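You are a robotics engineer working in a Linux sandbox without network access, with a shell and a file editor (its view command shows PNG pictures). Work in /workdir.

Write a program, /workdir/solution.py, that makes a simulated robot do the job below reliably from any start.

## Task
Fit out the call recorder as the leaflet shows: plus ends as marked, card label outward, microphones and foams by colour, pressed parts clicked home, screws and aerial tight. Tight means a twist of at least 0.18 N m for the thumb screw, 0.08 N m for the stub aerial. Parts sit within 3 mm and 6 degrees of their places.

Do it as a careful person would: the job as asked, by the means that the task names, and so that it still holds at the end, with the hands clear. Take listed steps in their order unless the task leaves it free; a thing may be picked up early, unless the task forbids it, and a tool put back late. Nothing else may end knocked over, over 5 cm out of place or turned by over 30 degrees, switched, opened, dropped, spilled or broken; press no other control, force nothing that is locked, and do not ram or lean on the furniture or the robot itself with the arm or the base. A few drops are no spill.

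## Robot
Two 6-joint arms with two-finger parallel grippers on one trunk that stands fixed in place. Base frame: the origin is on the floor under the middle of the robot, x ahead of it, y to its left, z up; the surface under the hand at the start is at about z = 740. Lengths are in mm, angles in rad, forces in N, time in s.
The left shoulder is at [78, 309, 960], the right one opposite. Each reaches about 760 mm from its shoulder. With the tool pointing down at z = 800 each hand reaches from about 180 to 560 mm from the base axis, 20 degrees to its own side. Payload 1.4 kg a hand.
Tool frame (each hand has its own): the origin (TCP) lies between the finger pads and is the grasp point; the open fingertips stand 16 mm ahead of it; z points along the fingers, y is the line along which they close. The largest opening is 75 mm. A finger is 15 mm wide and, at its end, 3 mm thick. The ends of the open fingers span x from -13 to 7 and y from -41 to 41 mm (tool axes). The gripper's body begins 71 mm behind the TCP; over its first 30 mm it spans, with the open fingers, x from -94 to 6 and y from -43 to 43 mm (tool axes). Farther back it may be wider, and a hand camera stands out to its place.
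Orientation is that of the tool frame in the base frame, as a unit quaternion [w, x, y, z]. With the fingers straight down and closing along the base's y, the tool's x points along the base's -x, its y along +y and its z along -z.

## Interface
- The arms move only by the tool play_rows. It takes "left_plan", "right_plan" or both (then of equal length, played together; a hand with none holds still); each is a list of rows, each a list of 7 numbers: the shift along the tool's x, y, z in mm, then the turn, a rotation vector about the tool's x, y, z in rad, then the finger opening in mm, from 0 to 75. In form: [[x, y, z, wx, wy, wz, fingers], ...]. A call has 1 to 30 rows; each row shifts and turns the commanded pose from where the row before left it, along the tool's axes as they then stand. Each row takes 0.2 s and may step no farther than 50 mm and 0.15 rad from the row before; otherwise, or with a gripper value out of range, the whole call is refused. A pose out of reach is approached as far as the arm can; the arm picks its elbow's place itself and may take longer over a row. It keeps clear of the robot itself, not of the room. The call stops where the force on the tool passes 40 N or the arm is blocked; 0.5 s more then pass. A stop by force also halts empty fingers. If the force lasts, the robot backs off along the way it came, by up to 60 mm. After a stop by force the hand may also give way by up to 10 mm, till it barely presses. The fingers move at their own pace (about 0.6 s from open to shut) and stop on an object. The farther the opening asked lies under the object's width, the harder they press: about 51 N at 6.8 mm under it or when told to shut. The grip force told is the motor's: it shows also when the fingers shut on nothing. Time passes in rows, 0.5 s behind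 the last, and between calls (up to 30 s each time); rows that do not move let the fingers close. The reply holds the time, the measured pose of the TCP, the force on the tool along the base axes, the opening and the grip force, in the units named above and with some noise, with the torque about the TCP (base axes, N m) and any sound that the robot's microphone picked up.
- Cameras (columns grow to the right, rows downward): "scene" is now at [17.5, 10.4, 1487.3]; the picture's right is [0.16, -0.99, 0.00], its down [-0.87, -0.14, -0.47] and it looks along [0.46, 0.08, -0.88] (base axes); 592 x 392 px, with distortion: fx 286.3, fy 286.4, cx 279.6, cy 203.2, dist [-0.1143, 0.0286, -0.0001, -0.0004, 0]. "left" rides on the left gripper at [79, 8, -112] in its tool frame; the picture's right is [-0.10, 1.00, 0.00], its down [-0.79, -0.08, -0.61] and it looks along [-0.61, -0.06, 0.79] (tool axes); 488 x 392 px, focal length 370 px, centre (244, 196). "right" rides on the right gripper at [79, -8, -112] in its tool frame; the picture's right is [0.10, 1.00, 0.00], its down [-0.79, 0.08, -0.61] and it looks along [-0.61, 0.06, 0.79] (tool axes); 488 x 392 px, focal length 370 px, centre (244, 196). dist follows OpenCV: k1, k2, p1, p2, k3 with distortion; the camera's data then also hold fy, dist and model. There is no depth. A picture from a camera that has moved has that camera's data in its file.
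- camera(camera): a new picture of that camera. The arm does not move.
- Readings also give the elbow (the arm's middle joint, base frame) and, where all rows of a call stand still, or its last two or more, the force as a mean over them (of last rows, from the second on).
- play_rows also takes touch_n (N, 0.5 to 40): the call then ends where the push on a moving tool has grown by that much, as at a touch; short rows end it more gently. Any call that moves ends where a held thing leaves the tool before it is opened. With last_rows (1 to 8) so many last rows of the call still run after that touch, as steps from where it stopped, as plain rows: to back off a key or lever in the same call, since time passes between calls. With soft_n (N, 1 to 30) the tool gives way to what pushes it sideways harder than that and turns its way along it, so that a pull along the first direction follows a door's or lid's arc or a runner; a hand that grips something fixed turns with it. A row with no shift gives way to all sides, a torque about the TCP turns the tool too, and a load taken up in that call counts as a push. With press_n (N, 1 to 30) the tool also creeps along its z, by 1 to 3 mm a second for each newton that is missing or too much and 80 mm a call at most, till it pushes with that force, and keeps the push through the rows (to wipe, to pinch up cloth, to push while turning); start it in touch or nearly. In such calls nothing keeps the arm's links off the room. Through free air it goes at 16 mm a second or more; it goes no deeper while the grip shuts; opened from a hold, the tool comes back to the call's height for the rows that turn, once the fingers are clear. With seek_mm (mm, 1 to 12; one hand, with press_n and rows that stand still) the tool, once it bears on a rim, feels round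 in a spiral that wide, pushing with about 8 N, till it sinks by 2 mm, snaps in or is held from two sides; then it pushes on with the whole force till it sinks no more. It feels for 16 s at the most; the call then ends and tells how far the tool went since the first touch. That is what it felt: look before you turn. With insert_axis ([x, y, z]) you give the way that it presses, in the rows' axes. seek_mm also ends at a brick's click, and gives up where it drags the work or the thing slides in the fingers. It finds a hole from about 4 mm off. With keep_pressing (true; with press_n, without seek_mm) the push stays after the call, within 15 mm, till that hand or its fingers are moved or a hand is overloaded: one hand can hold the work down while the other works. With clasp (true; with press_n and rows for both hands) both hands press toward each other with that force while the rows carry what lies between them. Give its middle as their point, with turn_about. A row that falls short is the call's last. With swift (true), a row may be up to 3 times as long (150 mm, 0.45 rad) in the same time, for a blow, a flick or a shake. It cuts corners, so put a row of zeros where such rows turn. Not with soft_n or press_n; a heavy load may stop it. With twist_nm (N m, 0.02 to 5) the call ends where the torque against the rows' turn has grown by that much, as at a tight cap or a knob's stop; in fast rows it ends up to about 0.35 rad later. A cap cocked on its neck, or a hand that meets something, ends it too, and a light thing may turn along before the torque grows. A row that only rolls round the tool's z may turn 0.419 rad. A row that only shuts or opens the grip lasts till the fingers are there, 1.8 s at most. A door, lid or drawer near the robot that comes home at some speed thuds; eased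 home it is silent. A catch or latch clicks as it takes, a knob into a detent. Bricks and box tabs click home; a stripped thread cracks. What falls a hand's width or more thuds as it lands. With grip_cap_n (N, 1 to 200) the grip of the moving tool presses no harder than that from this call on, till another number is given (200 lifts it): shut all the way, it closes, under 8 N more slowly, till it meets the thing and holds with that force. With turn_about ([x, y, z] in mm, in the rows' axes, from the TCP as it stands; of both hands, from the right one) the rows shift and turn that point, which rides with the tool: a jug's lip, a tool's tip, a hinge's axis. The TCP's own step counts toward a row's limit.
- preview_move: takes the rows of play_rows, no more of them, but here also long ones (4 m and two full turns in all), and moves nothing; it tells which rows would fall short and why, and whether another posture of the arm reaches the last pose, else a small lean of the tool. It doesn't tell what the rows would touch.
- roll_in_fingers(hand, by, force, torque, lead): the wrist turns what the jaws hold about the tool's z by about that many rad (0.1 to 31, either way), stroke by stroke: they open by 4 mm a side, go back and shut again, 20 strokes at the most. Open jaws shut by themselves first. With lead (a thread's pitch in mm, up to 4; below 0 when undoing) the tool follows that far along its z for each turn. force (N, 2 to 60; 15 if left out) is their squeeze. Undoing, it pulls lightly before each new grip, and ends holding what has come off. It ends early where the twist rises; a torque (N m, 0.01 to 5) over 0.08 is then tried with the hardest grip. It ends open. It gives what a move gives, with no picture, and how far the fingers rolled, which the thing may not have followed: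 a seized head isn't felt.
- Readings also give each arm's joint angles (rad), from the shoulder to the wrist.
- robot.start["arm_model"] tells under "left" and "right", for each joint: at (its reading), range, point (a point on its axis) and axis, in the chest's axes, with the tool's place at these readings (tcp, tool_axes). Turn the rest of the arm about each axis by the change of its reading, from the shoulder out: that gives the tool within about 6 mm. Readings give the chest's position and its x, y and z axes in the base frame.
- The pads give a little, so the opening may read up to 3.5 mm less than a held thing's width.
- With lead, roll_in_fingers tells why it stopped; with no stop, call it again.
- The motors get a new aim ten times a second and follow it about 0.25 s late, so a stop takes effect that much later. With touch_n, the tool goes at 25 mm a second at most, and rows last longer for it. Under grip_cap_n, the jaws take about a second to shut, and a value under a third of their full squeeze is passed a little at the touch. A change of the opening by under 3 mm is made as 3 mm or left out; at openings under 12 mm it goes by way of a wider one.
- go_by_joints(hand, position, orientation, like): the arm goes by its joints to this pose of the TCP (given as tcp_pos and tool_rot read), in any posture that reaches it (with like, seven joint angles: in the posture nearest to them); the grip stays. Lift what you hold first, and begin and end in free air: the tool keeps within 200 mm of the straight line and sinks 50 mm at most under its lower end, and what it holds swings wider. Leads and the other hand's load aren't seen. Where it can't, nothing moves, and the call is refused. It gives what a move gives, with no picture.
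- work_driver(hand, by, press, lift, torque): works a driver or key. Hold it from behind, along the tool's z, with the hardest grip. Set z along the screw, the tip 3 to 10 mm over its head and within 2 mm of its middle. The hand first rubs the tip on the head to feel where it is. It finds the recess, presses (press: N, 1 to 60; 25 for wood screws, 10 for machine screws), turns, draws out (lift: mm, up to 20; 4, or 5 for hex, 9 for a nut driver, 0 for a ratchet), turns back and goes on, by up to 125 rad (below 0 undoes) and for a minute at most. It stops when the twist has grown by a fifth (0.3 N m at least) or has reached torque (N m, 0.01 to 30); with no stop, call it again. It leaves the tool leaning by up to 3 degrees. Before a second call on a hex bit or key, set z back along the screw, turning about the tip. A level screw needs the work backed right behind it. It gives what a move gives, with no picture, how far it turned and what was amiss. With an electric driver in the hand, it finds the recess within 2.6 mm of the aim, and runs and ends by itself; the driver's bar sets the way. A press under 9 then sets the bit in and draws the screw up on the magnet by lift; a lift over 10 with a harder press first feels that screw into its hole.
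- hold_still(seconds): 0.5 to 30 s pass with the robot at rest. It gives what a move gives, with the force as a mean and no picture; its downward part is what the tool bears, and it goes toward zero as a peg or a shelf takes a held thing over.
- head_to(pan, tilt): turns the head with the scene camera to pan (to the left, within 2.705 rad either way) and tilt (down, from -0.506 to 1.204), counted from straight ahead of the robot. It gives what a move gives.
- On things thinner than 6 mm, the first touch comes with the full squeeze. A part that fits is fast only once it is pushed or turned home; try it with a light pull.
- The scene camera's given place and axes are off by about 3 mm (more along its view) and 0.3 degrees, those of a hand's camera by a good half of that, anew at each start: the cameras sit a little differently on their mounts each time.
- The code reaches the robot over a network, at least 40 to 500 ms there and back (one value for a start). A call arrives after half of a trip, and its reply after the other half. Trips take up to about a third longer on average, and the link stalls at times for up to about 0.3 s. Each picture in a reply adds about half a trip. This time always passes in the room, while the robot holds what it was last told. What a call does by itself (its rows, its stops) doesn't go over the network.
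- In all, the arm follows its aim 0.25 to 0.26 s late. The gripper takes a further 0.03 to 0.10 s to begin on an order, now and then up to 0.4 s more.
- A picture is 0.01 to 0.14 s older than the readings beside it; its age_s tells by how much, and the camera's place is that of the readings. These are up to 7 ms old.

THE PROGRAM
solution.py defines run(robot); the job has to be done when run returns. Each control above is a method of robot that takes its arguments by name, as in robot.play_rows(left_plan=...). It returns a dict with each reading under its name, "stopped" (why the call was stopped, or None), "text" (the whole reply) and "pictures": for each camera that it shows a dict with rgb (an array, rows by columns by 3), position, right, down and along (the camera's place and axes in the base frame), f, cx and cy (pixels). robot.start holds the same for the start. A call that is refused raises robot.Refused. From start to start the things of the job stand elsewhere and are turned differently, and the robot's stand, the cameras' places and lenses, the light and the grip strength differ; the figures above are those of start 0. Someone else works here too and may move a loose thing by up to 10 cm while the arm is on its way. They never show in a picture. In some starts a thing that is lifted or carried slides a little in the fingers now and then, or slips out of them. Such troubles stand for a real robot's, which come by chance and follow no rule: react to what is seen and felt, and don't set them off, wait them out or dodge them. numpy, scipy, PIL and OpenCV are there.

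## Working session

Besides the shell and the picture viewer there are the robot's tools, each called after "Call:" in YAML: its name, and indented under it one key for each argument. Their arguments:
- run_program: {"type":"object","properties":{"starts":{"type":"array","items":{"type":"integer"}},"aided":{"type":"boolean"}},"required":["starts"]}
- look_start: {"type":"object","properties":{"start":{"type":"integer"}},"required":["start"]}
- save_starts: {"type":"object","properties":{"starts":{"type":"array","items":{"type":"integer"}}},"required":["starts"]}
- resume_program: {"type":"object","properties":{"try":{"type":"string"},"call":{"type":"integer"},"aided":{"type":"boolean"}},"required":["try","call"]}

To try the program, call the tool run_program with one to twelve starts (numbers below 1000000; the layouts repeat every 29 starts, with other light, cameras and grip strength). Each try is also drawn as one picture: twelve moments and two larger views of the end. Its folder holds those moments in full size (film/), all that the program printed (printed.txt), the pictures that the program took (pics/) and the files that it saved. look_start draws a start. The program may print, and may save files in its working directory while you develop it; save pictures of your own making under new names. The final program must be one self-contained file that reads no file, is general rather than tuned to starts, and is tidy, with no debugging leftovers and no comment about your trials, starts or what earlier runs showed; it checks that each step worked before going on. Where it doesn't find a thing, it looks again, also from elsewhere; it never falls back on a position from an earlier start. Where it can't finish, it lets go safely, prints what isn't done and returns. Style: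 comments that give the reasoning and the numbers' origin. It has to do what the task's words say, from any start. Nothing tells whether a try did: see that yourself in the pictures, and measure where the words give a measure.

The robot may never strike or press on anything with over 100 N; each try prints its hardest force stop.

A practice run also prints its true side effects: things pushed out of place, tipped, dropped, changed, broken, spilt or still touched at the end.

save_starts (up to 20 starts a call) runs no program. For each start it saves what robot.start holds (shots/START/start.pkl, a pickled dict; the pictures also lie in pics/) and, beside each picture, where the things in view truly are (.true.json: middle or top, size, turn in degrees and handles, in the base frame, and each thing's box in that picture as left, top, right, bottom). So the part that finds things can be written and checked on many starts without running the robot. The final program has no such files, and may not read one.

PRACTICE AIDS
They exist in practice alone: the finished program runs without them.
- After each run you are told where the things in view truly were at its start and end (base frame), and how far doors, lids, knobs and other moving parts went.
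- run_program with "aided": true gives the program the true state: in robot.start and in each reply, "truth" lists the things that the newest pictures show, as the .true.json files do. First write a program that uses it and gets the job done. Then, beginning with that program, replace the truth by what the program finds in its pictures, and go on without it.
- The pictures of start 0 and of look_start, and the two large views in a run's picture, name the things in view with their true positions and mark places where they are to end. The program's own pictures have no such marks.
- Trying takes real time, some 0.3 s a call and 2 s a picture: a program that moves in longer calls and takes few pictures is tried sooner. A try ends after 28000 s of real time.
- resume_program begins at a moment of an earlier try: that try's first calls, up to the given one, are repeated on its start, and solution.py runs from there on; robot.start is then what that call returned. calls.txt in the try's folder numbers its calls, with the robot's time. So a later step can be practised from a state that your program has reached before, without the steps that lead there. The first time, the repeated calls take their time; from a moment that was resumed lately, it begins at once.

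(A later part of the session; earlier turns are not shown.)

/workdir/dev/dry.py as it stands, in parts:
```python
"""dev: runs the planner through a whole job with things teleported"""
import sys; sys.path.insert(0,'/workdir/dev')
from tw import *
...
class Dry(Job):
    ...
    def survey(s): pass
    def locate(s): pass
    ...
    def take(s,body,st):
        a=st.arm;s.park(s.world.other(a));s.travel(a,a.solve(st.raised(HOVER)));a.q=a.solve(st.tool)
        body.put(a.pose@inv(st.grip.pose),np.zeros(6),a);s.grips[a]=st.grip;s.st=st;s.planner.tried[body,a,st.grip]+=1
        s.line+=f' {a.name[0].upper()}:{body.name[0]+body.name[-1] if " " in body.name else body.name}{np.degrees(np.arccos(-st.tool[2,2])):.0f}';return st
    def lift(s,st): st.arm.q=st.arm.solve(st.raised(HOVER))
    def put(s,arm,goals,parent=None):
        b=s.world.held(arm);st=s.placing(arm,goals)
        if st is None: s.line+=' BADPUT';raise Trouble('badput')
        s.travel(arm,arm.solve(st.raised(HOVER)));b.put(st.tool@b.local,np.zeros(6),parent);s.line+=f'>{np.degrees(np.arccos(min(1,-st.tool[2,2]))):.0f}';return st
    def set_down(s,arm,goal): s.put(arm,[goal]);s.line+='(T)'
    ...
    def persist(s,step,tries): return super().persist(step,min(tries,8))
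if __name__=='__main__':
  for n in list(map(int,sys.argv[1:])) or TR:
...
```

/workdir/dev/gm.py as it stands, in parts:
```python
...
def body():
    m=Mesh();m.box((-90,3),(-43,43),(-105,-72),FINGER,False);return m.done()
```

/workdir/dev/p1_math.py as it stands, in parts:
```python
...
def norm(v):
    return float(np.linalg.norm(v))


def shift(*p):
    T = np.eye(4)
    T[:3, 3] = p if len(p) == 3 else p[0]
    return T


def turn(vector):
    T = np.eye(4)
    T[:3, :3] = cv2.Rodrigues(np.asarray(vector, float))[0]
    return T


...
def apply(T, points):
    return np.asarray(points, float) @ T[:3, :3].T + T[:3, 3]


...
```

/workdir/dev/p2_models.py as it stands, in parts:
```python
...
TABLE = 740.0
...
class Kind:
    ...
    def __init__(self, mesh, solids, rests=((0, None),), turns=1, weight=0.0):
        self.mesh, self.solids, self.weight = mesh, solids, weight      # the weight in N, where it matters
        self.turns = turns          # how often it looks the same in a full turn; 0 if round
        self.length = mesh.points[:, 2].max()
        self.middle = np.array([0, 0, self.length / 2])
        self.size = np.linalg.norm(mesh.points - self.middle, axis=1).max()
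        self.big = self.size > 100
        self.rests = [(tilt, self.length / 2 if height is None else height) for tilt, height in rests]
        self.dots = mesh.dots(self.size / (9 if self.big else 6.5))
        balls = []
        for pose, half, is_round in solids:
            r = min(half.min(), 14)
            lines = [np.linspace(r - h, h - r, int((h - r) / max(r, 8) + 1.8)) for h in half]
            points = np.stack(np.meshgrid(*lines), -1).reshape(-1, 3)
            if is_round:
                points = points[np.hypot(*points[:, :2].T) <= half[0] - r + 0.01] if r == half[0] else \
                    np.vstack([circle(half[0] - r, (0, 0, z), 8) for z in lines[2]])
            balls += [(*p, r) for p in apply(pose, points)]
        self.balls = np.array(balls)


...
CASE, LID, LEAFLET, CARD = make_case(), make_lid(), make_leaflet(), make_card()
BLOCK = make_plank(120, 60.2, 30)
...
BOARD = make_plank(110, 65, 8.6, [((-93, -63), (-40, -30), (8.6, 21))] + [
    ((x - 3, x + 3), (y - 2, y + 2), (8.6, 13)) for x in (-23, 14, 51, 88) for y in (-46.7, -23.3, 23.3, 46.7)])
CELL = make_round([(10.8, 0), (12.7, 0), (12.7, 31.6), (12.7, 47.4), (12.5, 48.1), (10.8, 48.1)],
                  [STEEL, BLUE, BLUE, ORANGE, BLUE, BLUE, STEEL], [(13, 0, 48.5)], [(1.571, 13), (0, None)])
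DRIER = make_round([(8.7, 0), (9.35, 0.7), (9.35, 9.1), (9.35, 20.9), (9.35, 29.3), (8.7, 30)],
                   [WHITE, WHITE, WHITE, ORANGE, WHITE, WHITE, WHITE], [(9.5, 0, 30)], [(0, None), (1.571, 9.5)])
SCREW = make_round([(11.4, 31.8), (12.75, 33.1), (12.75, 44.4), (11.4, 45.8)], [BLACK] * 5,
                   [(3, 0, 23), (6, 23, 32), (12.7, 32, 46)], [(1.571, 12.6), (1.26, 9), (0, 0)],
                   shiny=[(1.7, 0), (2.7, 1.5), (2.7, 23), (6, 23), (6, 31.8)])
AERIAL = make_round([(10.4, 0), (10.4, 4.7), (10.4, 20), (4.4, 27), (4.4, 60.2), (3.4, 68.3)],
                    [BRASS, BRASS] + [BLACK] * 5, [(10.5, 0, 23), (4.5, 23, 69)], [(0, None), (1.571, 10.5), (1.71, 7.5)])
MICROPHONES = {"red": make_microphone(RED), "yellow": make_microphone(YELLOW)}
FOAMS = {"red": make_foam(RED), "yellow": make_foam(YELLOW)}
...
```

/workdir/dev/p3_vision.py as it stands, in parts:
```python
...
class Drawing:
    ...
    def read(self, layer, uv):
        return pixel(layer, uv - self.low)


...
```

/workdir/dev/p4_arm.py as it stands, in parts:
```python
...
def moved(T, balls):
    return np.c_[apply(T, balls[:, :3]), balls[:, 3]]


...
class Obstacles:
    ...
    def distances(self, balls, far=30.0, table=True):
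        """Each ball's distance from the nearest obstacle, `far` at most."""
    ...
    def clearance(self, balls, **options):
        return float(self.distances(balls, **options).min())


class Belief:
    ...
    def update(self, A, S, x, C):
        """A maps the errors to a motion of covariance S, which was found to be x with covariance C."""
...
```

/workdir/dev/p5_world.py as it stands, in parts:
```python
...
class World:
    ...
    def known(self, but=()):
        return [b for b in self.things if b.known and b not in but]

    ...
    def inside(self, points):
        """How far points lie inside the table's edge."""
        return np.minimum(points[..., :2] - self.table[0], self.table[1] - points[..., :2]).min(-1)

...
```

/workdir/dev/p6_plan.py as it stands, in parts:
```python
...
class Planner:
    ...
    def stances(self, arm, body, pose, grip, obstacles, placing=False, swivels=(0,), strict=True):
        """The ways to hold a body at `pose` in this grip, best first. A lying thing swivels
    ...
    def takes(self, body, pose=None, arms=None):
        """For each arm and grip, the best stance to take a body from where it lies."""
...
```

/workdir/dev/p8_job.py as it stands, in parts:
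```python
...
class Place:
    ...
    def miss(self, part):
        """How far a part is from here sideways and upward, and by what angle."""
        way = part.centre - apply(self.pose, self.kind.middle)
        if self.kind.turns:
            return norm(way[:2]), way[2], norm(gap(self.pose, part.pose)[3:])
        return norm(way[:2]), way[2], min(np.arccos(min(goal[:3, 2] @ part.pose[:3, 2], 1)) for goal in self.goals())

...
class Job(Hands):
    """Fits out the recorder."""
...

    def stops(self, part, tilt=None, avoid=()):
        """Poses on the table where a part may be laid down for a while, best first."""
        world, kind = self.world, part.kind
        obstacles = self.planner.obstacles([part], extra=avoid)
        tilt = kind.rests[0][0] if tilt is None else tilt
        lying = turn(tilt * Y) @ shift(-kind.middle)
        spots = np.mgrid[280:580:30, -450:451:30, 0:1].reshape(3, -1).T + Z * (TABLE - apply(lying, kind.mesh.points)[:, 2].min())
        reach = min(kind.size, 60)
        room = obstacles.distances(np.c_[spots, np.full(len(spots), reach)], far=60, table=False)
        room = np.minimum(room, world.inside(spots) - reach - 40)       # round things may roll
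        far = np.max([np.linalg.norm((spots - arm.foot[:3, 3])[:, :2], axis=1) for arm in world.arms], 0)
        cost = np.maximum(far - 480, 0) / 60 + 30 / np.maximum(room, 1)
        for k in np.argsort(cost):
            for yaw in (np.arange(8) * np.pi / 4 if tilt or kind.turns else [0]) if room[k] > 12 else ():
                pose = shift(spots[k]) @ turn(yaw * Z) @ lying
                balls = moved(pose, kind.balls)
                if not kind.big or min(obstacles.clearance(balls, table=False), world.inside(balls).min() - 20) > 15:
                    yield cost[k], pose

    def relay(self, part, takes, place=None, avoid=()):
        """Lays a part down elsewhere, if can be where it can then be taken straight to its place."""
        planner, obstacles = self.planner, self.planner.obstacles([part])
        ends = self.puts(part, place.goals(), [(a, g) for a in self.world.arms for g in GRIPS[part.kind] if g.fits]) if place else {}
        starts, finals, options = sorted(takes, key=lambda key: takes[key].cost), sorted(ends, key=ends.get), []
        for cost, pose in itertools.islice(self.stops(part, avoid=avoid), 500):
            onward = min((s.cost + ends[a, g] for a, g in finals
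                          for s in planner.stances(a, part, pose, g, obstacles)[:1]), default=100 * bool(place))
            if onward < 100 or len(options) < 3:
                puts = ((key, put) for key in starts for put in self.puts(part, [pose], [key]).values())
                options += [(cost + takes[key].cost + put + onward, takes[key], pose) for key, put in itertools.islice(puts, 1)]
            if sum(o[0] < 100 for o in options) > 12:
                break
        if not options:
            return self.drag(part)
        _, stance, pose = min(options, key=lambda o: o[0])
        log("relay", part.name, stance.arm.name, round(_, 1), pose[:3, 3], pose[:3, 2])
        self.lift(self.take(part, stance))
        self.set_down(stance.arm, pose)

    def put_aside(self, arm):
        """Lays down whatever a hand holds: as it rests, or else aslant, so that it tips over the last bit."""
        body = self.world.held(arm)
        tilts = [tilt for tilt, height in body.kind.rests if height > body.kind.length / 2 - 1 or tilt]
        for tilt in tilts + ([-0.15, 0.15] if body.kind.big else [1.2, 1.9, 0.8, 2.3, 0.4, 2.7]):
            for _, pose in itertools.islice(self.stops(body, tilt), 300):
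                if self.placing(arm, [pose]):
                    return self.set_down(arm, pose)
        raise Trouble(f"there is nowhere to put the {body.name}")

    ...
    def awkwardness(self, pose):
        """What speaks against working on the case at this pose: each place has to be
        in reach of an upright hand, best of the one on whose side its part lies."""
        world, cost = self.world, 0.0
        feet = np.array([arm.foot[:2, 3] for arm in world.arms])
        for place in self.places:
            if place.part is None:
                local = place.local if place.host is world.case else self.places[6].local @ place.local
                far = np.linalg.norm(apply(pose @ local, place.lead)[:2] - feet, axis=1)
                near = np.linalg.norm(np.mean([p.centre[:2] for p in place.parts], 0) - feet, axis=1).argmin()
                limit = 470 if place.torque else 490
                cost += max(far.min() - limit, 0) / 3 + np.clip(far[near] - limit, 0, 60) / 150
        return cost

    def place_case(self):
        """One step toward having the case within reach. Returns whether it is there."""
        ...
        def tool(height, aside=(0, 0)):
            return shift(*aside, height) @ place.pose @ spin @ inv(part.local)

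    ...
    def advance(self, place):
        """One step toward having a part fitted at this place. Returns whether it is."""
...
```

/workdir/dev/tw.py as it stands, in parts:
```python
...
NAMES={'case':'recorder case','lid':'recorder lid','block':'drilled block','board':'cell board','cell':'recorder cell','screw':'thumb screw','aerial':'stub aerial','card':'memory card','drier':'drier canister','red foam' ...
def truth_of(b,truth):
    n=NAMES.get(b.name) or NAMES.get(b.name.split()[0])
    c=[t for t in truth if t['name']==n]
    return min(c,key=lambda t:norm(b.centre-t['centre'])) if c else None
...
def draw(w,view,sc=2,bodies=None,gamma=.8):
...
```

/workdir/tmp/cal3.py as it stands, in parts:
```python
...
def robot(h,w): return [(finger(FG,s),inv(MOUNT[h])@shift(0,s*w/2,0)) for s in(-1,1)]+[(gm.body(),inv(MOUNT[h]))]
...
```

```bash
kill -- -$(cat /tmp/bash_jobs.1000/3c3653d01f35/pid) 2>/dev/null; cd /workdir/dev; cat > ed.py <<'E'
"""dev: tiny edit helper"""
class F:
    def __init__(s,name): s.n='/workdir/dev/'+name;s.s=open(s.n).read()
    def rep(s,a,b):
        assert s.s.count(a)==1,(s.s.count(a),a)
        s.s=s.s.replace(a,b);return s
    def cut(s,a,b,new):
        i=s.s.index(a);j=s.s.index(b,i);s.s=s.s[:i]+new+s.s[j:];return s
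    def save(s): open(s.n,'w').write(s.s)
E
python - <<'E'
from ed import F
f=F('p8_job.py')
f.cut('    def stops(self','    def relay(','''    def stops(self, part, tilts, avoid=()):
        """Poses on the table, at these tilts, where a part may be laid down for a while; best first, with their costs."""
        world, kind = self.world, part.kind
        obstacles, reach = self.planner.obstacles([part], extra=avoid), min(kind.size, 60)
        spots = np.mgrid[280:580:40, -440:441:40, TABLE:TABLE + 1].reshape(3, -1).T
        room = obstacles.distances(np.c_[spots + 12 * Z, np.full(len(spots), reach)], far=60, table=False)
        room = np.minimum(room, world.inside(spots) - reach - 40)       # round things may roll
        far = np.max([np.linalg.norm((spots - arm.foot[:3, 3])[:, :2], axis=1) for arm in world.arms], 0)
        cost = np.maximum(far - 480, 0) / 60 + 30 / np.maximum(room, 1)
        for k, tilt in itertools.product([k for k in np.argsort(cost) if room[k] > 12], tilts):
            lying = turn(tilt * Y) @ shift(-kind.middle)
            lying[2, 3] -= apply(lying, kind.mesh.points)[:, 2].min()
            for yaw in np.arange(8) * np.pi / 4 if tilt or kind.turns else [0]:
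                pose = shift(spots[k]) @ turn(yaw * Z) @ lying
                balls = moved(pose, kind.balls)
                if not kind.big or min(obstacles.clearance(balls, table=False), world.inside(balls).min() - 20) > 15:
                    yield cost[k], pose

''')
f.rep('''        for cost, pose in itertools.islice(self.stops(part, avoid=avoid), 500):
            onward = min((s.cost + ends[a, g] for a, g in finals
                          for s in planner.stances(a, part, pose, g, obstacles)[:1]), default=100 * bool(place))
            if onward < 100 or len(options) < 3:
                puts = ((key, put) for key in starts for put in self.puts(part, [pose], [key]).values())
                options += [(cost + takes[key].cost + put + onward, takes[key], pose) for key, put in itertools.islice(puts, 1)]
            if sum(o[0] < 100 for o in options) > 12:
                break
''','''        tilts = {part.kind.tilts[0], min(part.kind.tilts, key=lambda tilt: abs(np.cos(tilt) - part.pose[2, 2]))}
        for cost, pose in itertools.islice(self.stops(part, tilts, avoid), 300):
            puts = ((takes[a, g], s) for a, g in starts[:20] for s in planner.stances(a, part, pose, g, obstacles, placing=True))
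            for take, put in itertools.islice(puts, 1):
                onward = (s.cost + ends[a, g] for a, g in finals for s in planner.stances(a, part, pose, g, obstacles)[:1])
                options.append((cost + take.cost + put.cost + min(itertools.islice(onward, 4), default=100 * bool(place)), take, pose))
            if sum(o[0] < 100 for o in options) > 12 or len(options) > 80:
                break
''')
f.rep('''        tilts = [tilt for tilt, height in body.kind.rests if height > body.kind.length / 2 - 1 or tilt]
        for tilt in tilts + (''','''        for tilt in body.kind.tilts + (''')
f.rep('self.stops(body, tilt), 300','self.stops(body, [tilt]), 300')
f.rep('''                cost += max(far.min() - limit, 0) / 3 + np.clip(far[near] - limit, 0, 60) / 150
''','''                # The card can't be laid down, so the hand that takes it has to fit it.
                cost += max((far[near] - 20 if place.kind is CARD else far.min()) - limit, 0) / 3
                cost += np.clip(far[near] - limit, 0, 60) / 150
''')
f.rep('min(goal[:3, 2] @ part.pose[:3, 2], 1))','np.clip(goal[:3, 2] @ part.pose[:3, 2], -1, 1))')
f.save()
F('p2_models.py').rep('''        self.dots = mesh''','''        self.tilts = [tilt for tilt, height in rests if tilt or height is None]       # those on a bare top
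        self.dots = mesh''').save()
F('dry.py').rep('np.arccos(-st.tool[2,2])','np.arccos(min(1,-st.tool[2,2]))').save()
E
cat > hx.py <<'E'
"""dev harness: logging, overlays, recording, state for resuming"""
import pickle,sys,os,time,traceback,io
import p8_job,p2_models,p6_plan
from p8_job import *
from tw import draw,truth_of,NAMES
np.set_printoptions(precision=2,suppress=True,linewidth=220)
class Rec:
    def __init__(s,robot): s.r=robot;s.start=robot.start;s.Refused=robot.Refused;s.n=0;s.t=robot.start.get('t',0);s.truth=robot.start.get('truth');s.last=''
    def __getattr__(s,name):
        def f(**k):
            s.n+=1;s.last=name;out=getattr(s.r,name)(**k);s.t=out.get('t',s.t)
            if out.get('truth'): s.truth=out['truth']
            for line in out.get('text','').split('\n'):
                if any(w in line.lower() for w in('sound','heard','click','thud','stopped','crack')) and 'stopped: None' not in line: log('   >>',line[:200])
            return out
        return f
G={}
def log(*a):
    R=G['R'];a=list(a)
    for k,x in enumerate(a):
        if isinstance(x,View):
            os.makedirs('ov',exist_ok=True);name=f'ov/{R.n:04d}.jpg';a[k]=name
            cv2.imwrite(name,draw(G['w'],x,2)[:,:,::-1],[cv2.IMWRITE_JPEG_QUALITY,80])
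            w=G['w'];pickle.dump(dict(raw=cv2.imencode('.png',np.clip(x.raw,0,255).astype(np.uint8))[1],gain=w.gains[x.carrier],f=x.f,centre=x.centre,pose=x.pose,cam=x.carrier.name,widths=[m.width for m in w.arms],mounts=[m.mount for m in w.arms],things={b.name:b.pose for b in w.known()},truth=R.truth),open(name[:-3]+'pkl','wb'))
        elif isinstance(x,(float,np.floating)): a[k]=round(float(x),2)
    print(f'[{R.n} {R.t:.0f}]',*a,file=G['f'],flush=True)
KINDS=[CASE,LID,LEAFLET,CARD,BLOCK,BOARD,CELL,DRIER,SCREW,AERIAL,*MICROPHONES.values(),*FOAMS.values()]
class P(pickle.Pickler):
    def persistent_id(s,o):
        if isinstance(o,Rec): return 'R'
        if isinstance(o,Kind): return KINDS.index(o)
class U(pickle.Unpickler):
    def persistent_load(s,i): return G['R'] if i=='R' else KINDS[i]
def dump(job):
    os.makedirs('state',exist_ok=True)
    P(open(f"state/{G['R'].n:04d}.pkl",'wb')).dump(job)
def patch():
    for m in list(sys.modules.values()):
        if getattr(m,'__name__','').startswith('p') and getattr(m,'__file__','') and '/workdir/dev' in m.__file__ and hasattr(m,'log'):
            m.log=log;m.errs=errs;m.truth_line=truth_line;m.print=lambda *a:log('!!',*a)
    if not hasattr(Job,'_advance'):
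        Job._advance=Job.advance;Job.advance=lambda s,p:(dump(s),log('advance',p.name),s._advance(p))[2]
def attach(robot,cls,state=None):
    R=G['R']=Rec(robot);G['f']=open('log.txt','w');patch()
    h=U(open(state,'rb')).load() if state else cls(R)
    G['w']=h.world;return h
def load(state):
    G['R']=Rec.__new__(Rec);G['R'].__dict__.update(n=0,t=0,truth=None);h=U(open(state,'rb')).load();G['w']=h.world;return h
def errs(w,bodies=None):
    T=G['R'].truth or []
    return ' '.join(f"{b.name}:{(b.centre-t['centre']).round(1)}" for b in bodies or w.known() for t in [truth_of(b,T)] if t)
def truth_line(b):
    t=truth_of(b,G['R'].truth or [])
    return t and f"{t['centre']} yaw {t['yaw']} tilt {t['tilt']}"
def summary(h):
    print('t',round(G['R'].t),'calls',G['R'].n,'undone',[p.name for p in h.places if p.part is None])
E
cat > ../solution.py <<'E'
import sys; sys.path.insert(0,'/workdir/dev')
from hx import *
def run(robot):
    h=attach(robot,Job);w=h.world
    h.survey();log('survey',errs(w))
    h.persist(lambda: h.locate() or h.place_case(), 10)
    log('located',errs(w))
    for place in h.places[-4:]:
        if 'foam' in place.name:
            h.dent=3.5 if 'red' in place.name else 6
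            def peek(arm,p=place): G['R'].camera(camera=arm.name);return truth_line(p.parts[0])
            h.peek=peek
        h.persist(lambda: h.advance(place), 8)
    h.persist(h.tidy,2);summary(h)
E
(timeout 500 python dry.py 29 38 > ../tmp/d1.txt 2>&1 &  timeout 500 python dry.py 54 41 > ../tmp/d2.txt 2>&1; wait); cat ../tmp/d1.txt ../tmp/d2.txt | grep -v "fitted out" | cut -c1-600 | tail
```

```text
29: L:c10>0(T) R:case40>40(T) L:c20>0 L:c30>0 L:c10>0 L:c415>15 L:card0>0 L:drier0>0(T) R:drier40 NOROUTE>50 DRAG:lid[-66.  18.] L:lid40>40(T) L:lid0>0 R:s242>30(turn16) R:s135>55(turn16) R:aerial0>0(turn16) R:re29>65 R:ye15>15 R:rm0>0 R:ym15>15 | case [350. 100.] 120 47 s
38: L:case0>0(T) L:c215>15 L:c430>30 L:c115>0 DRAG:cell 3[-97.  26.] L:c345>0(T) R:c30>0 L:card0>0(T) L:card0>0 L:drier0>0 L:lid40>40(T) L:lid0>0 R:s20>0(T) L:s225>65(turn16) L:s10>0(T) R:s125>65(turn16) R:aerial0>0(turn15) R:re16>4(T) R:re39>55 R:ye15>15 R:rm15>15 R:ym0>0 | case [310.  -0.] -90 55 s
54: R:case0>0(T) L:c130>30 L:c330>30(T) R:c30>0 L:c245>0(T) R:c20>0 DRAG:cell 4[-97. -26.] R:c445>0(T) R:c40>0 L:card0>0(T) R:card15>15 R:drier0>0 R:lid40>40(T) R:lid15>15 R:s20>0(turn16) R:s10>0(turn13) R:aerial0>0(turn16) R:re36>36(T) L:re39>55 R:ye29>65 R:rm0>0 R:ym0>0 | case [ 350. -150.] 180 45 s
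41: R:c40>0(T) L:c30>0(T) R:case0>0(T) R:c40>0 R:c30>0 L:c115>15 R:c240>40(T) R:c20>0 L:card15>15 L:drier0>0 L:lid40>40(T) L:lid15>15 R:s20>0(turn16) R:s10>0(turn12) R:aerial0>0(turn16) R:re15>16(T) L:re39>55 R:ye29>65 R:rm0>0 R:ym0>0 | case [ 350. -125.] 180 52 s
```

```bash
cd /workdir; cat solution.py; wc -l dev/*.py; ps aux | grep python | head
```

```text
import sys; sys.path.insert(0,'/workdir/dev')
from hx import *
def run(robot):
    h=attach(robot,Job);w=h.world
    h.survey();log('survey',errs(w))
    h.persist(lambda: h.locate() or h.place_case(), 10)
    log('located',errs(w))
    for place in h.places[-4:]:
        if 'foam' in place.name:
            h.dent=3.5 if 'red' in place.name else 6
            def peek(arm,p=place): G['R'].camera(camera=arm.name);return truth_line(p.parts[0])
            h.peek=peek
        h.persist(lambda: h.advance(place), 8)
    h.persist(h.tidy,2);summary(h)
    27 dev/ba.py
   100 dev/base0.py
    10 dev/drv1.py
    48 dev/dry.py
    20 dev/dv.py
     9 dev/ed.py
    38 dev/gm.py
    51 dev/gm2.py
    56 dev/hx.py
   218 dev/old_p3.py
   269 dev/old_p4.py
    11 dev/ov.py
   168 dev/p1_math.py
   180 dev/p2_models.py
   342 dev/p3_vision.py
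   408 dev/p4_arm.py
   338 dev/p5_world.py
   231 dev/p6_plan.py
   307 dev/p7_hands.py
   442 dev/p8_job.py
    10 dev/sheet.py
    26 dev/tw.py
  3309 total
agent     5469  0.0  0.0   4320  2664 ?        S    21:42   0:00 grep python
```

```bash
cd /workdir/dev; cat p4_arm.py
```

```text
from p3_vision import *


def log(*a):  # DEV
    pass  # DEV


# --------------------------------------------------------------------- arm
# Joint angles q are counted from the posture with the upper arm upright and
# the tool straight down; the lengths are those of robot.start["arm_model"].
HALF = np.pi / 2
LOW = np.array([-2.58, -1.536, 0.035 - HALF, -1.536 - HALF, -1.536, -2.059])
HIGH = np.array([2.58, 2.059, 3.054 - HALF, 1.536 - HALF, 1.536, 2.059])
LINKS = [(Z, (0, 0, 0)), (Y, (20, 0, 0)), (Y, (0, 0, 264)), (Y, (245, 0, 60)), (X, (0, 0, -74)), (Z, (0, 0, 0))]
DOWN = turn(np.pi * Y)
FLANGE = DOWN @ shift(44, 0, 166.3)
FOREARM, BEND = np.hypot(245, 60), np.arctan2(245, 60)
# The hand cameras' mean places on the tool; each start's own is measured.
MOUNT = {"left": shift(78.55, 8.07, -110.89) @ turn((-0.4940, -0.5450, 1.6024)),
         "right": shift(79.19, -7.81, -111.47) @ turn((-0.5327, -0.4831, 1.4159))}
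# Measured on the joints: stiffness in N mm / rad; the lag behind the command that
# friction causes, its scatter, and half the play between motor and link, in rad.
STIFF = np.array([80, 80, 80, 10, 10, 10]) * 1e3
DRAG = np.array([5.5, 19, 14, 12, 12, 10]) * 1e-3
SCATTER = np.array([2.2, 5, 5, 4, 3.5, 3.5]) * 1e-3
PLAY = np.array([3, 0, 0, 0, 1.5, 1.5]) * 1e-3
# What a fit of joint offsets and the foot's place leaves over, in mm and rad.
STRAY = np.repeat([0.6, 0.003], 3)
JOINT_SETS = [np.flatnonzero([k >> j & 1 for j in range(6)]) for k in range(1, 64)]


def chain(q):
    """The six joints' frames and the tool's, seen from the arm's foot."""
    frames, T = [], np.eye(4)
    for (axis, offset), angle in zip(LINKS, q):
        step = turn(axis * angle)
        step[:3, 3] = offset
        T = T @ step
        frames.append(T)
    return frames + [T @ FLANGE]


def angles(T):
    """The inverse of chain() with the elbow up; None out of reach."""
    wrist = T[:3, 3] - T[:3, :3] @ (44, 0, 166.3)
    swing = np.arctan2(wrist[1], wrist[0])
    M = (turn(-swing * Z) @ T @ DOWN)[:3, :3]
    pitch = np.arctan2(M[0, 2], M[2, 2])
    x, z = np.hypot(*wrist[:2]) - 20 + 74 * np.sin(pitch), wrist[2] + 74 * np.cos(pitch)
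    cos = (x * x + z * z - 264 ** 2 - FOREARM ** 2) / (2 * 264 * FOREARM)
    if abs(cos) > 1:
        return None
    elbow = np.arccos(cos)
    shoulder = np.arctan2(x, z) - np.arctan2(FOREARM * np.sin(elbow), 264 + FOREARM * cos)
    return np.array([swing, shoulder, elbow - BEND, pitch - shoulder - elbow + BEND,
                     np.arcsin(min(max(-M[1, 2], -1), 1)), np.arctan2(M[1, 0], M[1, 1])])


def slack(q):
    """How far a posture is from the joints' ends and from the stretched elbow."""
    return float(min((q - LOW).min(), (HIGH - q).min(), q[2] + BEND - 0.15))


def jacobian(frames, point):
    """Shift of a point, and the turn, for each joint (base axes)."""
    axes = np.array([F[:3, :3] @ axis for F, (axis, _) in zip(frames, LINKS)])
    return np.vstack([np.cross(axes, point - np.array([F[:3, 3] for F in frames[:6]])).T, axes.T])


def finger_balls():
    """Balls (x, y, z, radius) that fill the finger on the +y side when shut."""
    balls = []
    for z in (14.8, 10, 5, 0, -6, -13, -21, -30, -40, -50, -60):
        far, inner, outer = (np.interp(z, SECTIONS[:, 0], SECTIONS[:, k]) for k in (1, 2, 3))
        r = (outer - inner) / 2
        balls += [(x, inner + r, z, r) for x in np.linspace(far + r, 6.4 - r, int((6.4 - far) / (4 + r)) + 1)]
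    return np.array(balls)


FINGER = finger_balls()
PALM = np.array([(x, y, -86, 15) for x in (-79, -56, -33, -9) for y in (-29, -10, 10, 29)]
                + [(x, y, z, 4) for x in (-90, 2) for y in np.linspace(-40, 40, 7) for z in (-75, -97)]
                + [(-44, 0, z, 34) for z in (-115, -140, -166)]
                + [(x, 0, -124, 10) for x in range(-5, 80, 14)]       # the camera's stalk
                + [(86, 0, -122, 26)], float)                         # the camera, on either hand


def hand_balls(opening):
    finger = FINGER + (0, opening / 2, 0, 0)
    return np.vstack([finger, finger * (1, -1, 1, 1), PALM])


def moved(T, balls):
    return np.c_[apply(T, balls[:, :3]), balls[:, 3]]


def read_pose(reply, name):
    T = shift(reply[name + "_tcp_pos"])
    T[:3, :3] = Rotation.from_quat(np.roll(reply[name + "_tool_rot"], -1)).as_matrix()
    return T


def camera_pose(picture):
    return frame(picture["right"], picture["along"], picture["position"])


class Obstacles:
    """Boxes and cylinders, as (pose, half sizes, is round), and the table."""

    def __init__(self, solids, balls=None):
        self.poses = np.array([s[0] for s in solids]).reshape(-1, 4, 4)
        self.half = np.array([s[1] for s in solids], float).reshape(-1, 3)
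        self.round = np.array([s[2] for s in solids], bool)
        self.span = np.einsum("kij,kj->ki", np.abs(self.poses[:, :3, :3]), self.half)
        self.balls = balls      # the other arm

    def distances(self, balls, far=30.0, table=True):
        """Each ball's distance from the nearest obstacle, `far` at most."""
        p, r = balls[:, :3], balls[:, 3]
        out = np.minimum(p[:, 2] - TABLE, far + r) if table else far + r
        close = (np.abs(p[:, None] - self.poses[:, :3, 3]) < self.span + (r + far)[:, None, None]).all(-1)
        i, k = np.nonzero(close)
        local = np.abs(np.einsum("ni,nij->nj", p[i] - self.poses[k, :3, 3], self.poses[k, :3, :3]))
        local[:, 0] = np.where(self.round[k], np.hypot(local[:, 0], local[:, 1]), local[:, 0])
        local[self.round[k], 1] = -1e3
        d = local - self.half[k]
        np.minimum.at(out, i, np.sqrt((np.maximum(d, 0) ** 2).sum(1)) + np.minimum(d.max(1, initial=-1e3), 0))
        if self.balls is not None:
            # The robot keeps its arms apart by itself; 20 mm more spares it that.
            big = np.flatnonzero(r > 12)
            apart = np.linalg.norm(p[big, None] - self.balls[:, :3], axis=-1) - self.balls[:, 3]
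            out[big] = np.minimum(out[big], apart.min(1) - 20)
        return out - r

    def clearance(self, balls, **options):
        return float(self.distances(balls, **options).min())


class Belief:
    """A Kalman filter over the errors of arms, cameras and things. Each look
    ties a thing to a camera, and so mends both by what is least sure."""

    def __init__(self):
        self.cov, self.nodes = np.zeros((0, 0)), []

    def add(self, node, spread):
        node.slot = slice(len(self.cov), len(self.cov) + len(spread))
        self.cov = np.pad(self.cov, (0, len(spread)))
        self.nodes.append(node)
        self.reset(node.slot, spread)

    def reset(self, slot, spread):
        self.cov[slot] = self.cov[:, slot] = 0
        self.loosen(slot, spread)

    def loosen(self, slot, spread):
        self.cov[slot, slot] += np.diag(np.square(spread))

    def update(self, A, S, x, C):
        """A maps the errors to a motion of covariance S, which was found to be x with covariance C."""
        K = self.cov @ A.T @ np.linalg.inv(S)
        self.cov -= K @ (S - C) @ K.T
        self.cov = (self.cov + self.cov.T) / 2
        for node in self.nodes:
            node.correct(K[node.slot] @ x)


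class Body:
    """A thing or the head's camera. It lies at `local` on its parent: the
    base (None), another thing or a hand."""

    def __init__(self, belief, name, kind=None):
        self.belief, self.name, self.kind = belief, name, kind
        self.parent, self.local = None, np.eye(4)
        self.known = self.sure = self.fitted = False        # sure: a hand's camera has seen it there
        self.unseen = None      # which spots of the table are still to be searched for it
        belief.add(self, np.zeros(6))

    @property
    def base(self):
        return np.eye(4) if self.parent is None else self.parent.pose

    @property
    def pose(self):
        return self.base @ self.local

    @property
    def centre(self):
        return apply(self.pose, self.kind.middle if self.kind else np.zeros(3))

    def rides(self, other):
        return self.parent is other or (isinstance(self.parent, Body) and self.parent.rides(other))

    def put(self, pose, spread, parent=None):
        """Sets the pose, with its scatter in the parent's axes."""
        self.parent, self.known = parent, True
        self.local = inv(self.base) @ pose
        self.belief.reset(self.slot, spread)

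    def motion(self, point):
        """How each error of the filter moves a point of this body."""
        A = np.zeros((6, len(self.belief.cov))) if self.parent is None else self.parent.motion(point)
        A[:, self.slot] = lever(self.base, self.centre, point)
        return A

    def correct(self, x):
        self.local = about(apply(self.local, self.kind.middle if self.kind else np.zeros(3)), x) @ self.local


class Arm:
    """One arm. All poses are true ones: the readings' errors (an offset on each
    joint, a misplaced foot and a stray rest at the tool) are measured by eye."""

    def __init__(self, robot, belief, name):
        self.robot, self.belief, self.name = robot, belief, name
        self.side = 1 if name == "left" else -1
        self.stand = shift(60, 300 * self.side, 960)
        self.error = np.zeros(18)
        belief.add(self, np.r_[[0.015, 0.015, 0.015, 0.035, 0.035, 0.04], [5] * 3, [0.01] * 3, STRAY])
        self.correct(self.error)
        self.mount = MOUNT[name]
        self.q = np.zeros(6)
        self.drag, self.bias = DRAG.copy(), np.zeros(6)     # each joint's lag is learnt: bias +- drag
        self.heard = ""
        self.load, self.load_at = np.zeros(3), np.zeros(3)      # the force it is to exert, and where on the tool
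        self.take(robot.start)
        self.grip = min(self.width, 75)
        self.aim = self.motors.copy()           # the commanded joint angles

    def correct(self, x):
        self.error = self.error + x
        self.foot, self.stray = self.stand @ nudge(self.error[6:12]), nudge(self.error[12:])

    def motion(self, point):
        frames, A = self.frames(self.q), np.zeros((6, len(self.belief.cov)))
        A[:, self.slot] = np.hstack([jacobian(frames, point), lever(self.foot, self.foot[:3, 3], point),
                                     lever(frames[-1], frames[-1][:3, 3], point)])
        return A

    def take(self, reply):
        s, a = self.side, np.radians(np.degrees(reply[self.name + "_joint angles"]).round(1))
        self.weigh(np.array([-s * a[0], a[1], a[3] - HALF, a[4] - HALF, s * (a[5] - HALF), s * a[6]]),
                   read_pose(reply, self.name))
        self.width = reply[self.name + "_grip_width"]
        self.reply = reply

    def weigh(self, q, read):
        """The angles come in steps of 0.1 degrees (0.6 mrad of error), the tool's
        place to 0.1 mm and its turn to 0.8 mrad; all are weighed together."""
        frames = [self.stand @ F for F in chain(q)]
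        T = frames[-1]
        J, noise = jacobian(frames, T[:3, 3]), np.diag((np.repeat([0.1, 8e-4], 3) / 6e-4) ** 2)
        self.motors = q + J.T @ np.linalg.solve(J @ J.T + noise, np.r_[(read - T)[:3, 3], rotvec(read @ inv(T))])
        q = np.clip(self.q, self.motors - PLAY, self.motors + PLAY)
        # The stray error and the bias belong to a posture, so they fade as the arm moves on.
        keep, part = np.exp(-norm(q - self.q) / 0.7), slice(self.slot.stop - 6, self.slot.stop)
        self.belief.cov[part] *= keep
        self.belief.cov[:, part] *= keep
        self.belief.loosen(part, STRAY * np.sqrt(1 - keep ** 2))
        self.correct(np.r_[np.zeros(12), (keep - 1) * self.error[12:]])
        self.q, self.bias = q, self.bias * keep

    def frames(self, q):
        frames = [self.foot @ F for F in chain(q + self.error[:6])]
        return frames[:6] + [frames[6] @ self.stray]

    @property
    def pose(self):
        return self.frames(self.q)[-1]

    @property
    def told(self):
        """The tool's pose as the robot itself reckons it."""
        return self.stand @ chain(self.motors)[-1]

    def solve(self, T, margin=0.07):
        """The readings that put the tool at T, if it can go there."""
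        q = angles(inv(self.foot) @ T @ inv(self.stray))
        if q is None or slack(q) < margin or slack(q - self.error[:6]) < margin:
            return None
        return q - self.error[:6]

    def balls(self, q, hand):
        """The arm as balls, given those that ride on the tool."""
        frames = self.frames(q)
        shoulder, elbow, wrist, bend = (frames[k][:3, 3] for k in (1, 2, 3, 4))
        along = np.linspace(0.2, 1, 5)[:, None]
        links = np.vstack([shoulder + (elbow - shoulder) * along, elbow + (wrist - elbow) * along,
                           bend + 40 * frames[3][:3, 0]])
        return np.vstack([moved(frames[-1], hand), np.c_[links, np.full(len(links), 46)]])

    def play(self, aims, **options):
        """Sends commanded joint angles as rows, cut to the rows' limits."""
        rows, last = [], self.aim
        T = chain(last)[-1]
        for aim in aims:
            # A command beyond the joints' ends would be cut short, and the count of rows lost.
            aim = np.clip(aim, np.maximum(LOW + 0.01, [-9, -9, 0.1 - BEND, -9, -9, -9]), HIGH - 0.01)
            n = int(np.abs(aim - last).max() / 0.12) + 1
            while True:
                poses = [chain(last + (aim - last) * k / n)[-1] for k in range(1, n + 1)]
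                steps = [gap(A, B) for A, B in zip([T] + poses, poses)]
                if all(norm(s[:3]) < 48 and norm(s[3:]) < 0.145 for s in steps):
                    break
                n += 1
            rows += [[*map(float, s), float(self.grip)] for s in steps]
            last, T = aim, poses[-1]
        self.aim = last.copy()
        for k in range(0, len(rows), 30):
            self.take(self.robot.play_rows(**{self.name + "_plan": rows[k:k + 30]}, **options))
            self.heard += self.reply["text"]
            if self.reply["stopped"]:
                self.aim = self.motors.copy()
                return False
        return True

    def resync(self):
        """Rows are relative, so after a stop the command is set anew, in free air."""
        T = self.told
        self.aim = self.motors.copy()
        self.take(self.robot.go_by_joints(hand=self.name, position=T[:3, 3].tolist(),
                                          orientation=np.roll(Rotation.from_matrix(T[:3, :3]).as_quat(), 1).tolist()))

    def sag(self, q):
        """What the command must lead by, friction aside, for the joints to bear the load."""
        frames = self.frames(q)
        return self.bias + self.load @ jacobian(frames, apply(frames[-1], self.load_at))[:3] / STIFF

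    def follow(self, path, rest=2, **options):
        """Goes along joint angles, leading each joint by its friction."""
        aims, last, full = [], self.q, self.drag + PLAY
        lead = np.clip(self.aim - self.q - self.sag(self.q), -full, full)
        for q in path:
            lead = np.where(np.abs(q - last) > 1e-3, np.sign(q - last) * full, lead)
            aims.append(q + lead + self.sag(q))
            last = q
        return self.play(aims + aims[-1:] * rest, **options)

    def step(self, joints, moves):
        """Moves these joints alone. The others are eased toward the middle of their friction, which holds them."""
        sag = self.sag(self.q)
        aim = self.motors + sag + np.clip(self.aim - self.motors - sag, -0.4 * self.drag, 0.4 * self.drag)
        aim[joints] = (self.q + sag)[joints] + moves + np.sign(moves) * (self.drag + PLAY)[joints]
        return self.play([aim] * 3)

    def trim(self, tip, goal, within, tries=8, drift=(0, 0)):
        """Brings the tool's point `tip` to where it is at the pose `goal`, within so much sideways
        (of a line that drifts by `drift` for each mm down), in height, in tilt and in yaw. The joints
        stick and slip, so each try moves only those that will do and that scatter least.
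        Returns the last miss, in units of `within`."""
        scale = np.eye(6)
        scale[:2, 2] = drift
        scale /= np.array(within)[[0, 0, 1, 2, 2, 3], None]

        def size(e):
            return max(norm(e[:2]), abs(e[2]), norm(e[3:5]), abs(e[5]))

        for k in range(tries + 1):
            frames = self.frames(self.q)
            point = apply(frames[-1], tip)
            miss = scale @ np.r_[apply(goal, tip) - point, rotvec(goal @ inv(frames[-1]))]
            log("   trim", miss / np.diag(scale) * (1, 1, 1, 1e3, 1e3, 1e3), self.bias * 1e3)  # DEV
            if size(miss) < 1 or k == tries:
                break
            J, options = scale @ jacobian(frames, point), []
            for joints in JOINT_SETS:
                moves = np.linalg.lstsq(J[:, joints], miss, rcond=None)[0]
                rest = size(miss - J[:, joints] @ moves)
                options.append((30 * max(rest - 0.8, 0) + rest + norm(J[:, joints] * SCATTER[joints]) + 5 * norm(moves), joints, moves))
            _, joints, moves = min(options, key=lambda o: o[0])
            log("     move", joints + 1, moves * 1e3)  # DEV
            before, ways = self.motors, np.sign(moves)
            if np.abs(moves).max() > 0.15 or not self.step(joints, moves):
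                break
            late = (self.aim - self.motors - self.sag(self.q))[joints] - ways * self.drag[joints]
            late = np.clip(late + 4e-3 * ways * (np.abs(self.motors - before)[joints] < 1e-3), -0.01, 0.01)
            self.bias[joints] += 0.35 * late
            self.drag[joints] = np.clip(self.drag[joints] + 0.12 * ways * late, 0.6 * DRAG[joints], 1.5 * DRAG[joints])
        return size(miss)

    def arc(self, tip):
        """Where the point `tip` goes, and the shoulder's turn, for each mm that the shoulder alone lowers it."""
        frames = self.frames(self.q)
        way = jacobian(frames, apply(frames[-1], tip))[:3, 1]
        return way / -way[2], 1 / -way[2]

    def dip(self, tip, depth):
        """Lowers the hand by the shoulder alone, which keeps the other joints where they were trimmed."""
        return self.step([1], depth * self.arc(tip)[1])

    def bear(self, tip, q, forces):
        """Stays at the angles q and pushes down at `tip` with each force in turn. Every joint
        gets just the lead that its share of the force needs, so nothing is shoved sideways."""
        frames = self.frames(q)
        share = -jacobian(frames, apply(frames[-1], tip))[2] / STIFF
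        return self.play([q + self.sag(q) + share * f + np.clip(share * f, -DRAG, DRAG) * [0, 1, 1, 0, 0, 0] for f in forces])

    def line(self, T, step=15.0):
        """Joint angles along the straight way to T; None if it leaves the reach."""
        start = self.pose
        way = gap(start, T)
        n = int(max(norm(way[:3]) / step, norm(way[3:]) / 0.08)) + 1
        path = [self.solve(start @ nudge(way * k / n), 0.02) for k in range(1, n + 1)]
        return None if any(q is None for q in path) else path

    def set_grip(self, opening, **options):
        self.grip = opening
        return self.play([self.aim], **options)
```

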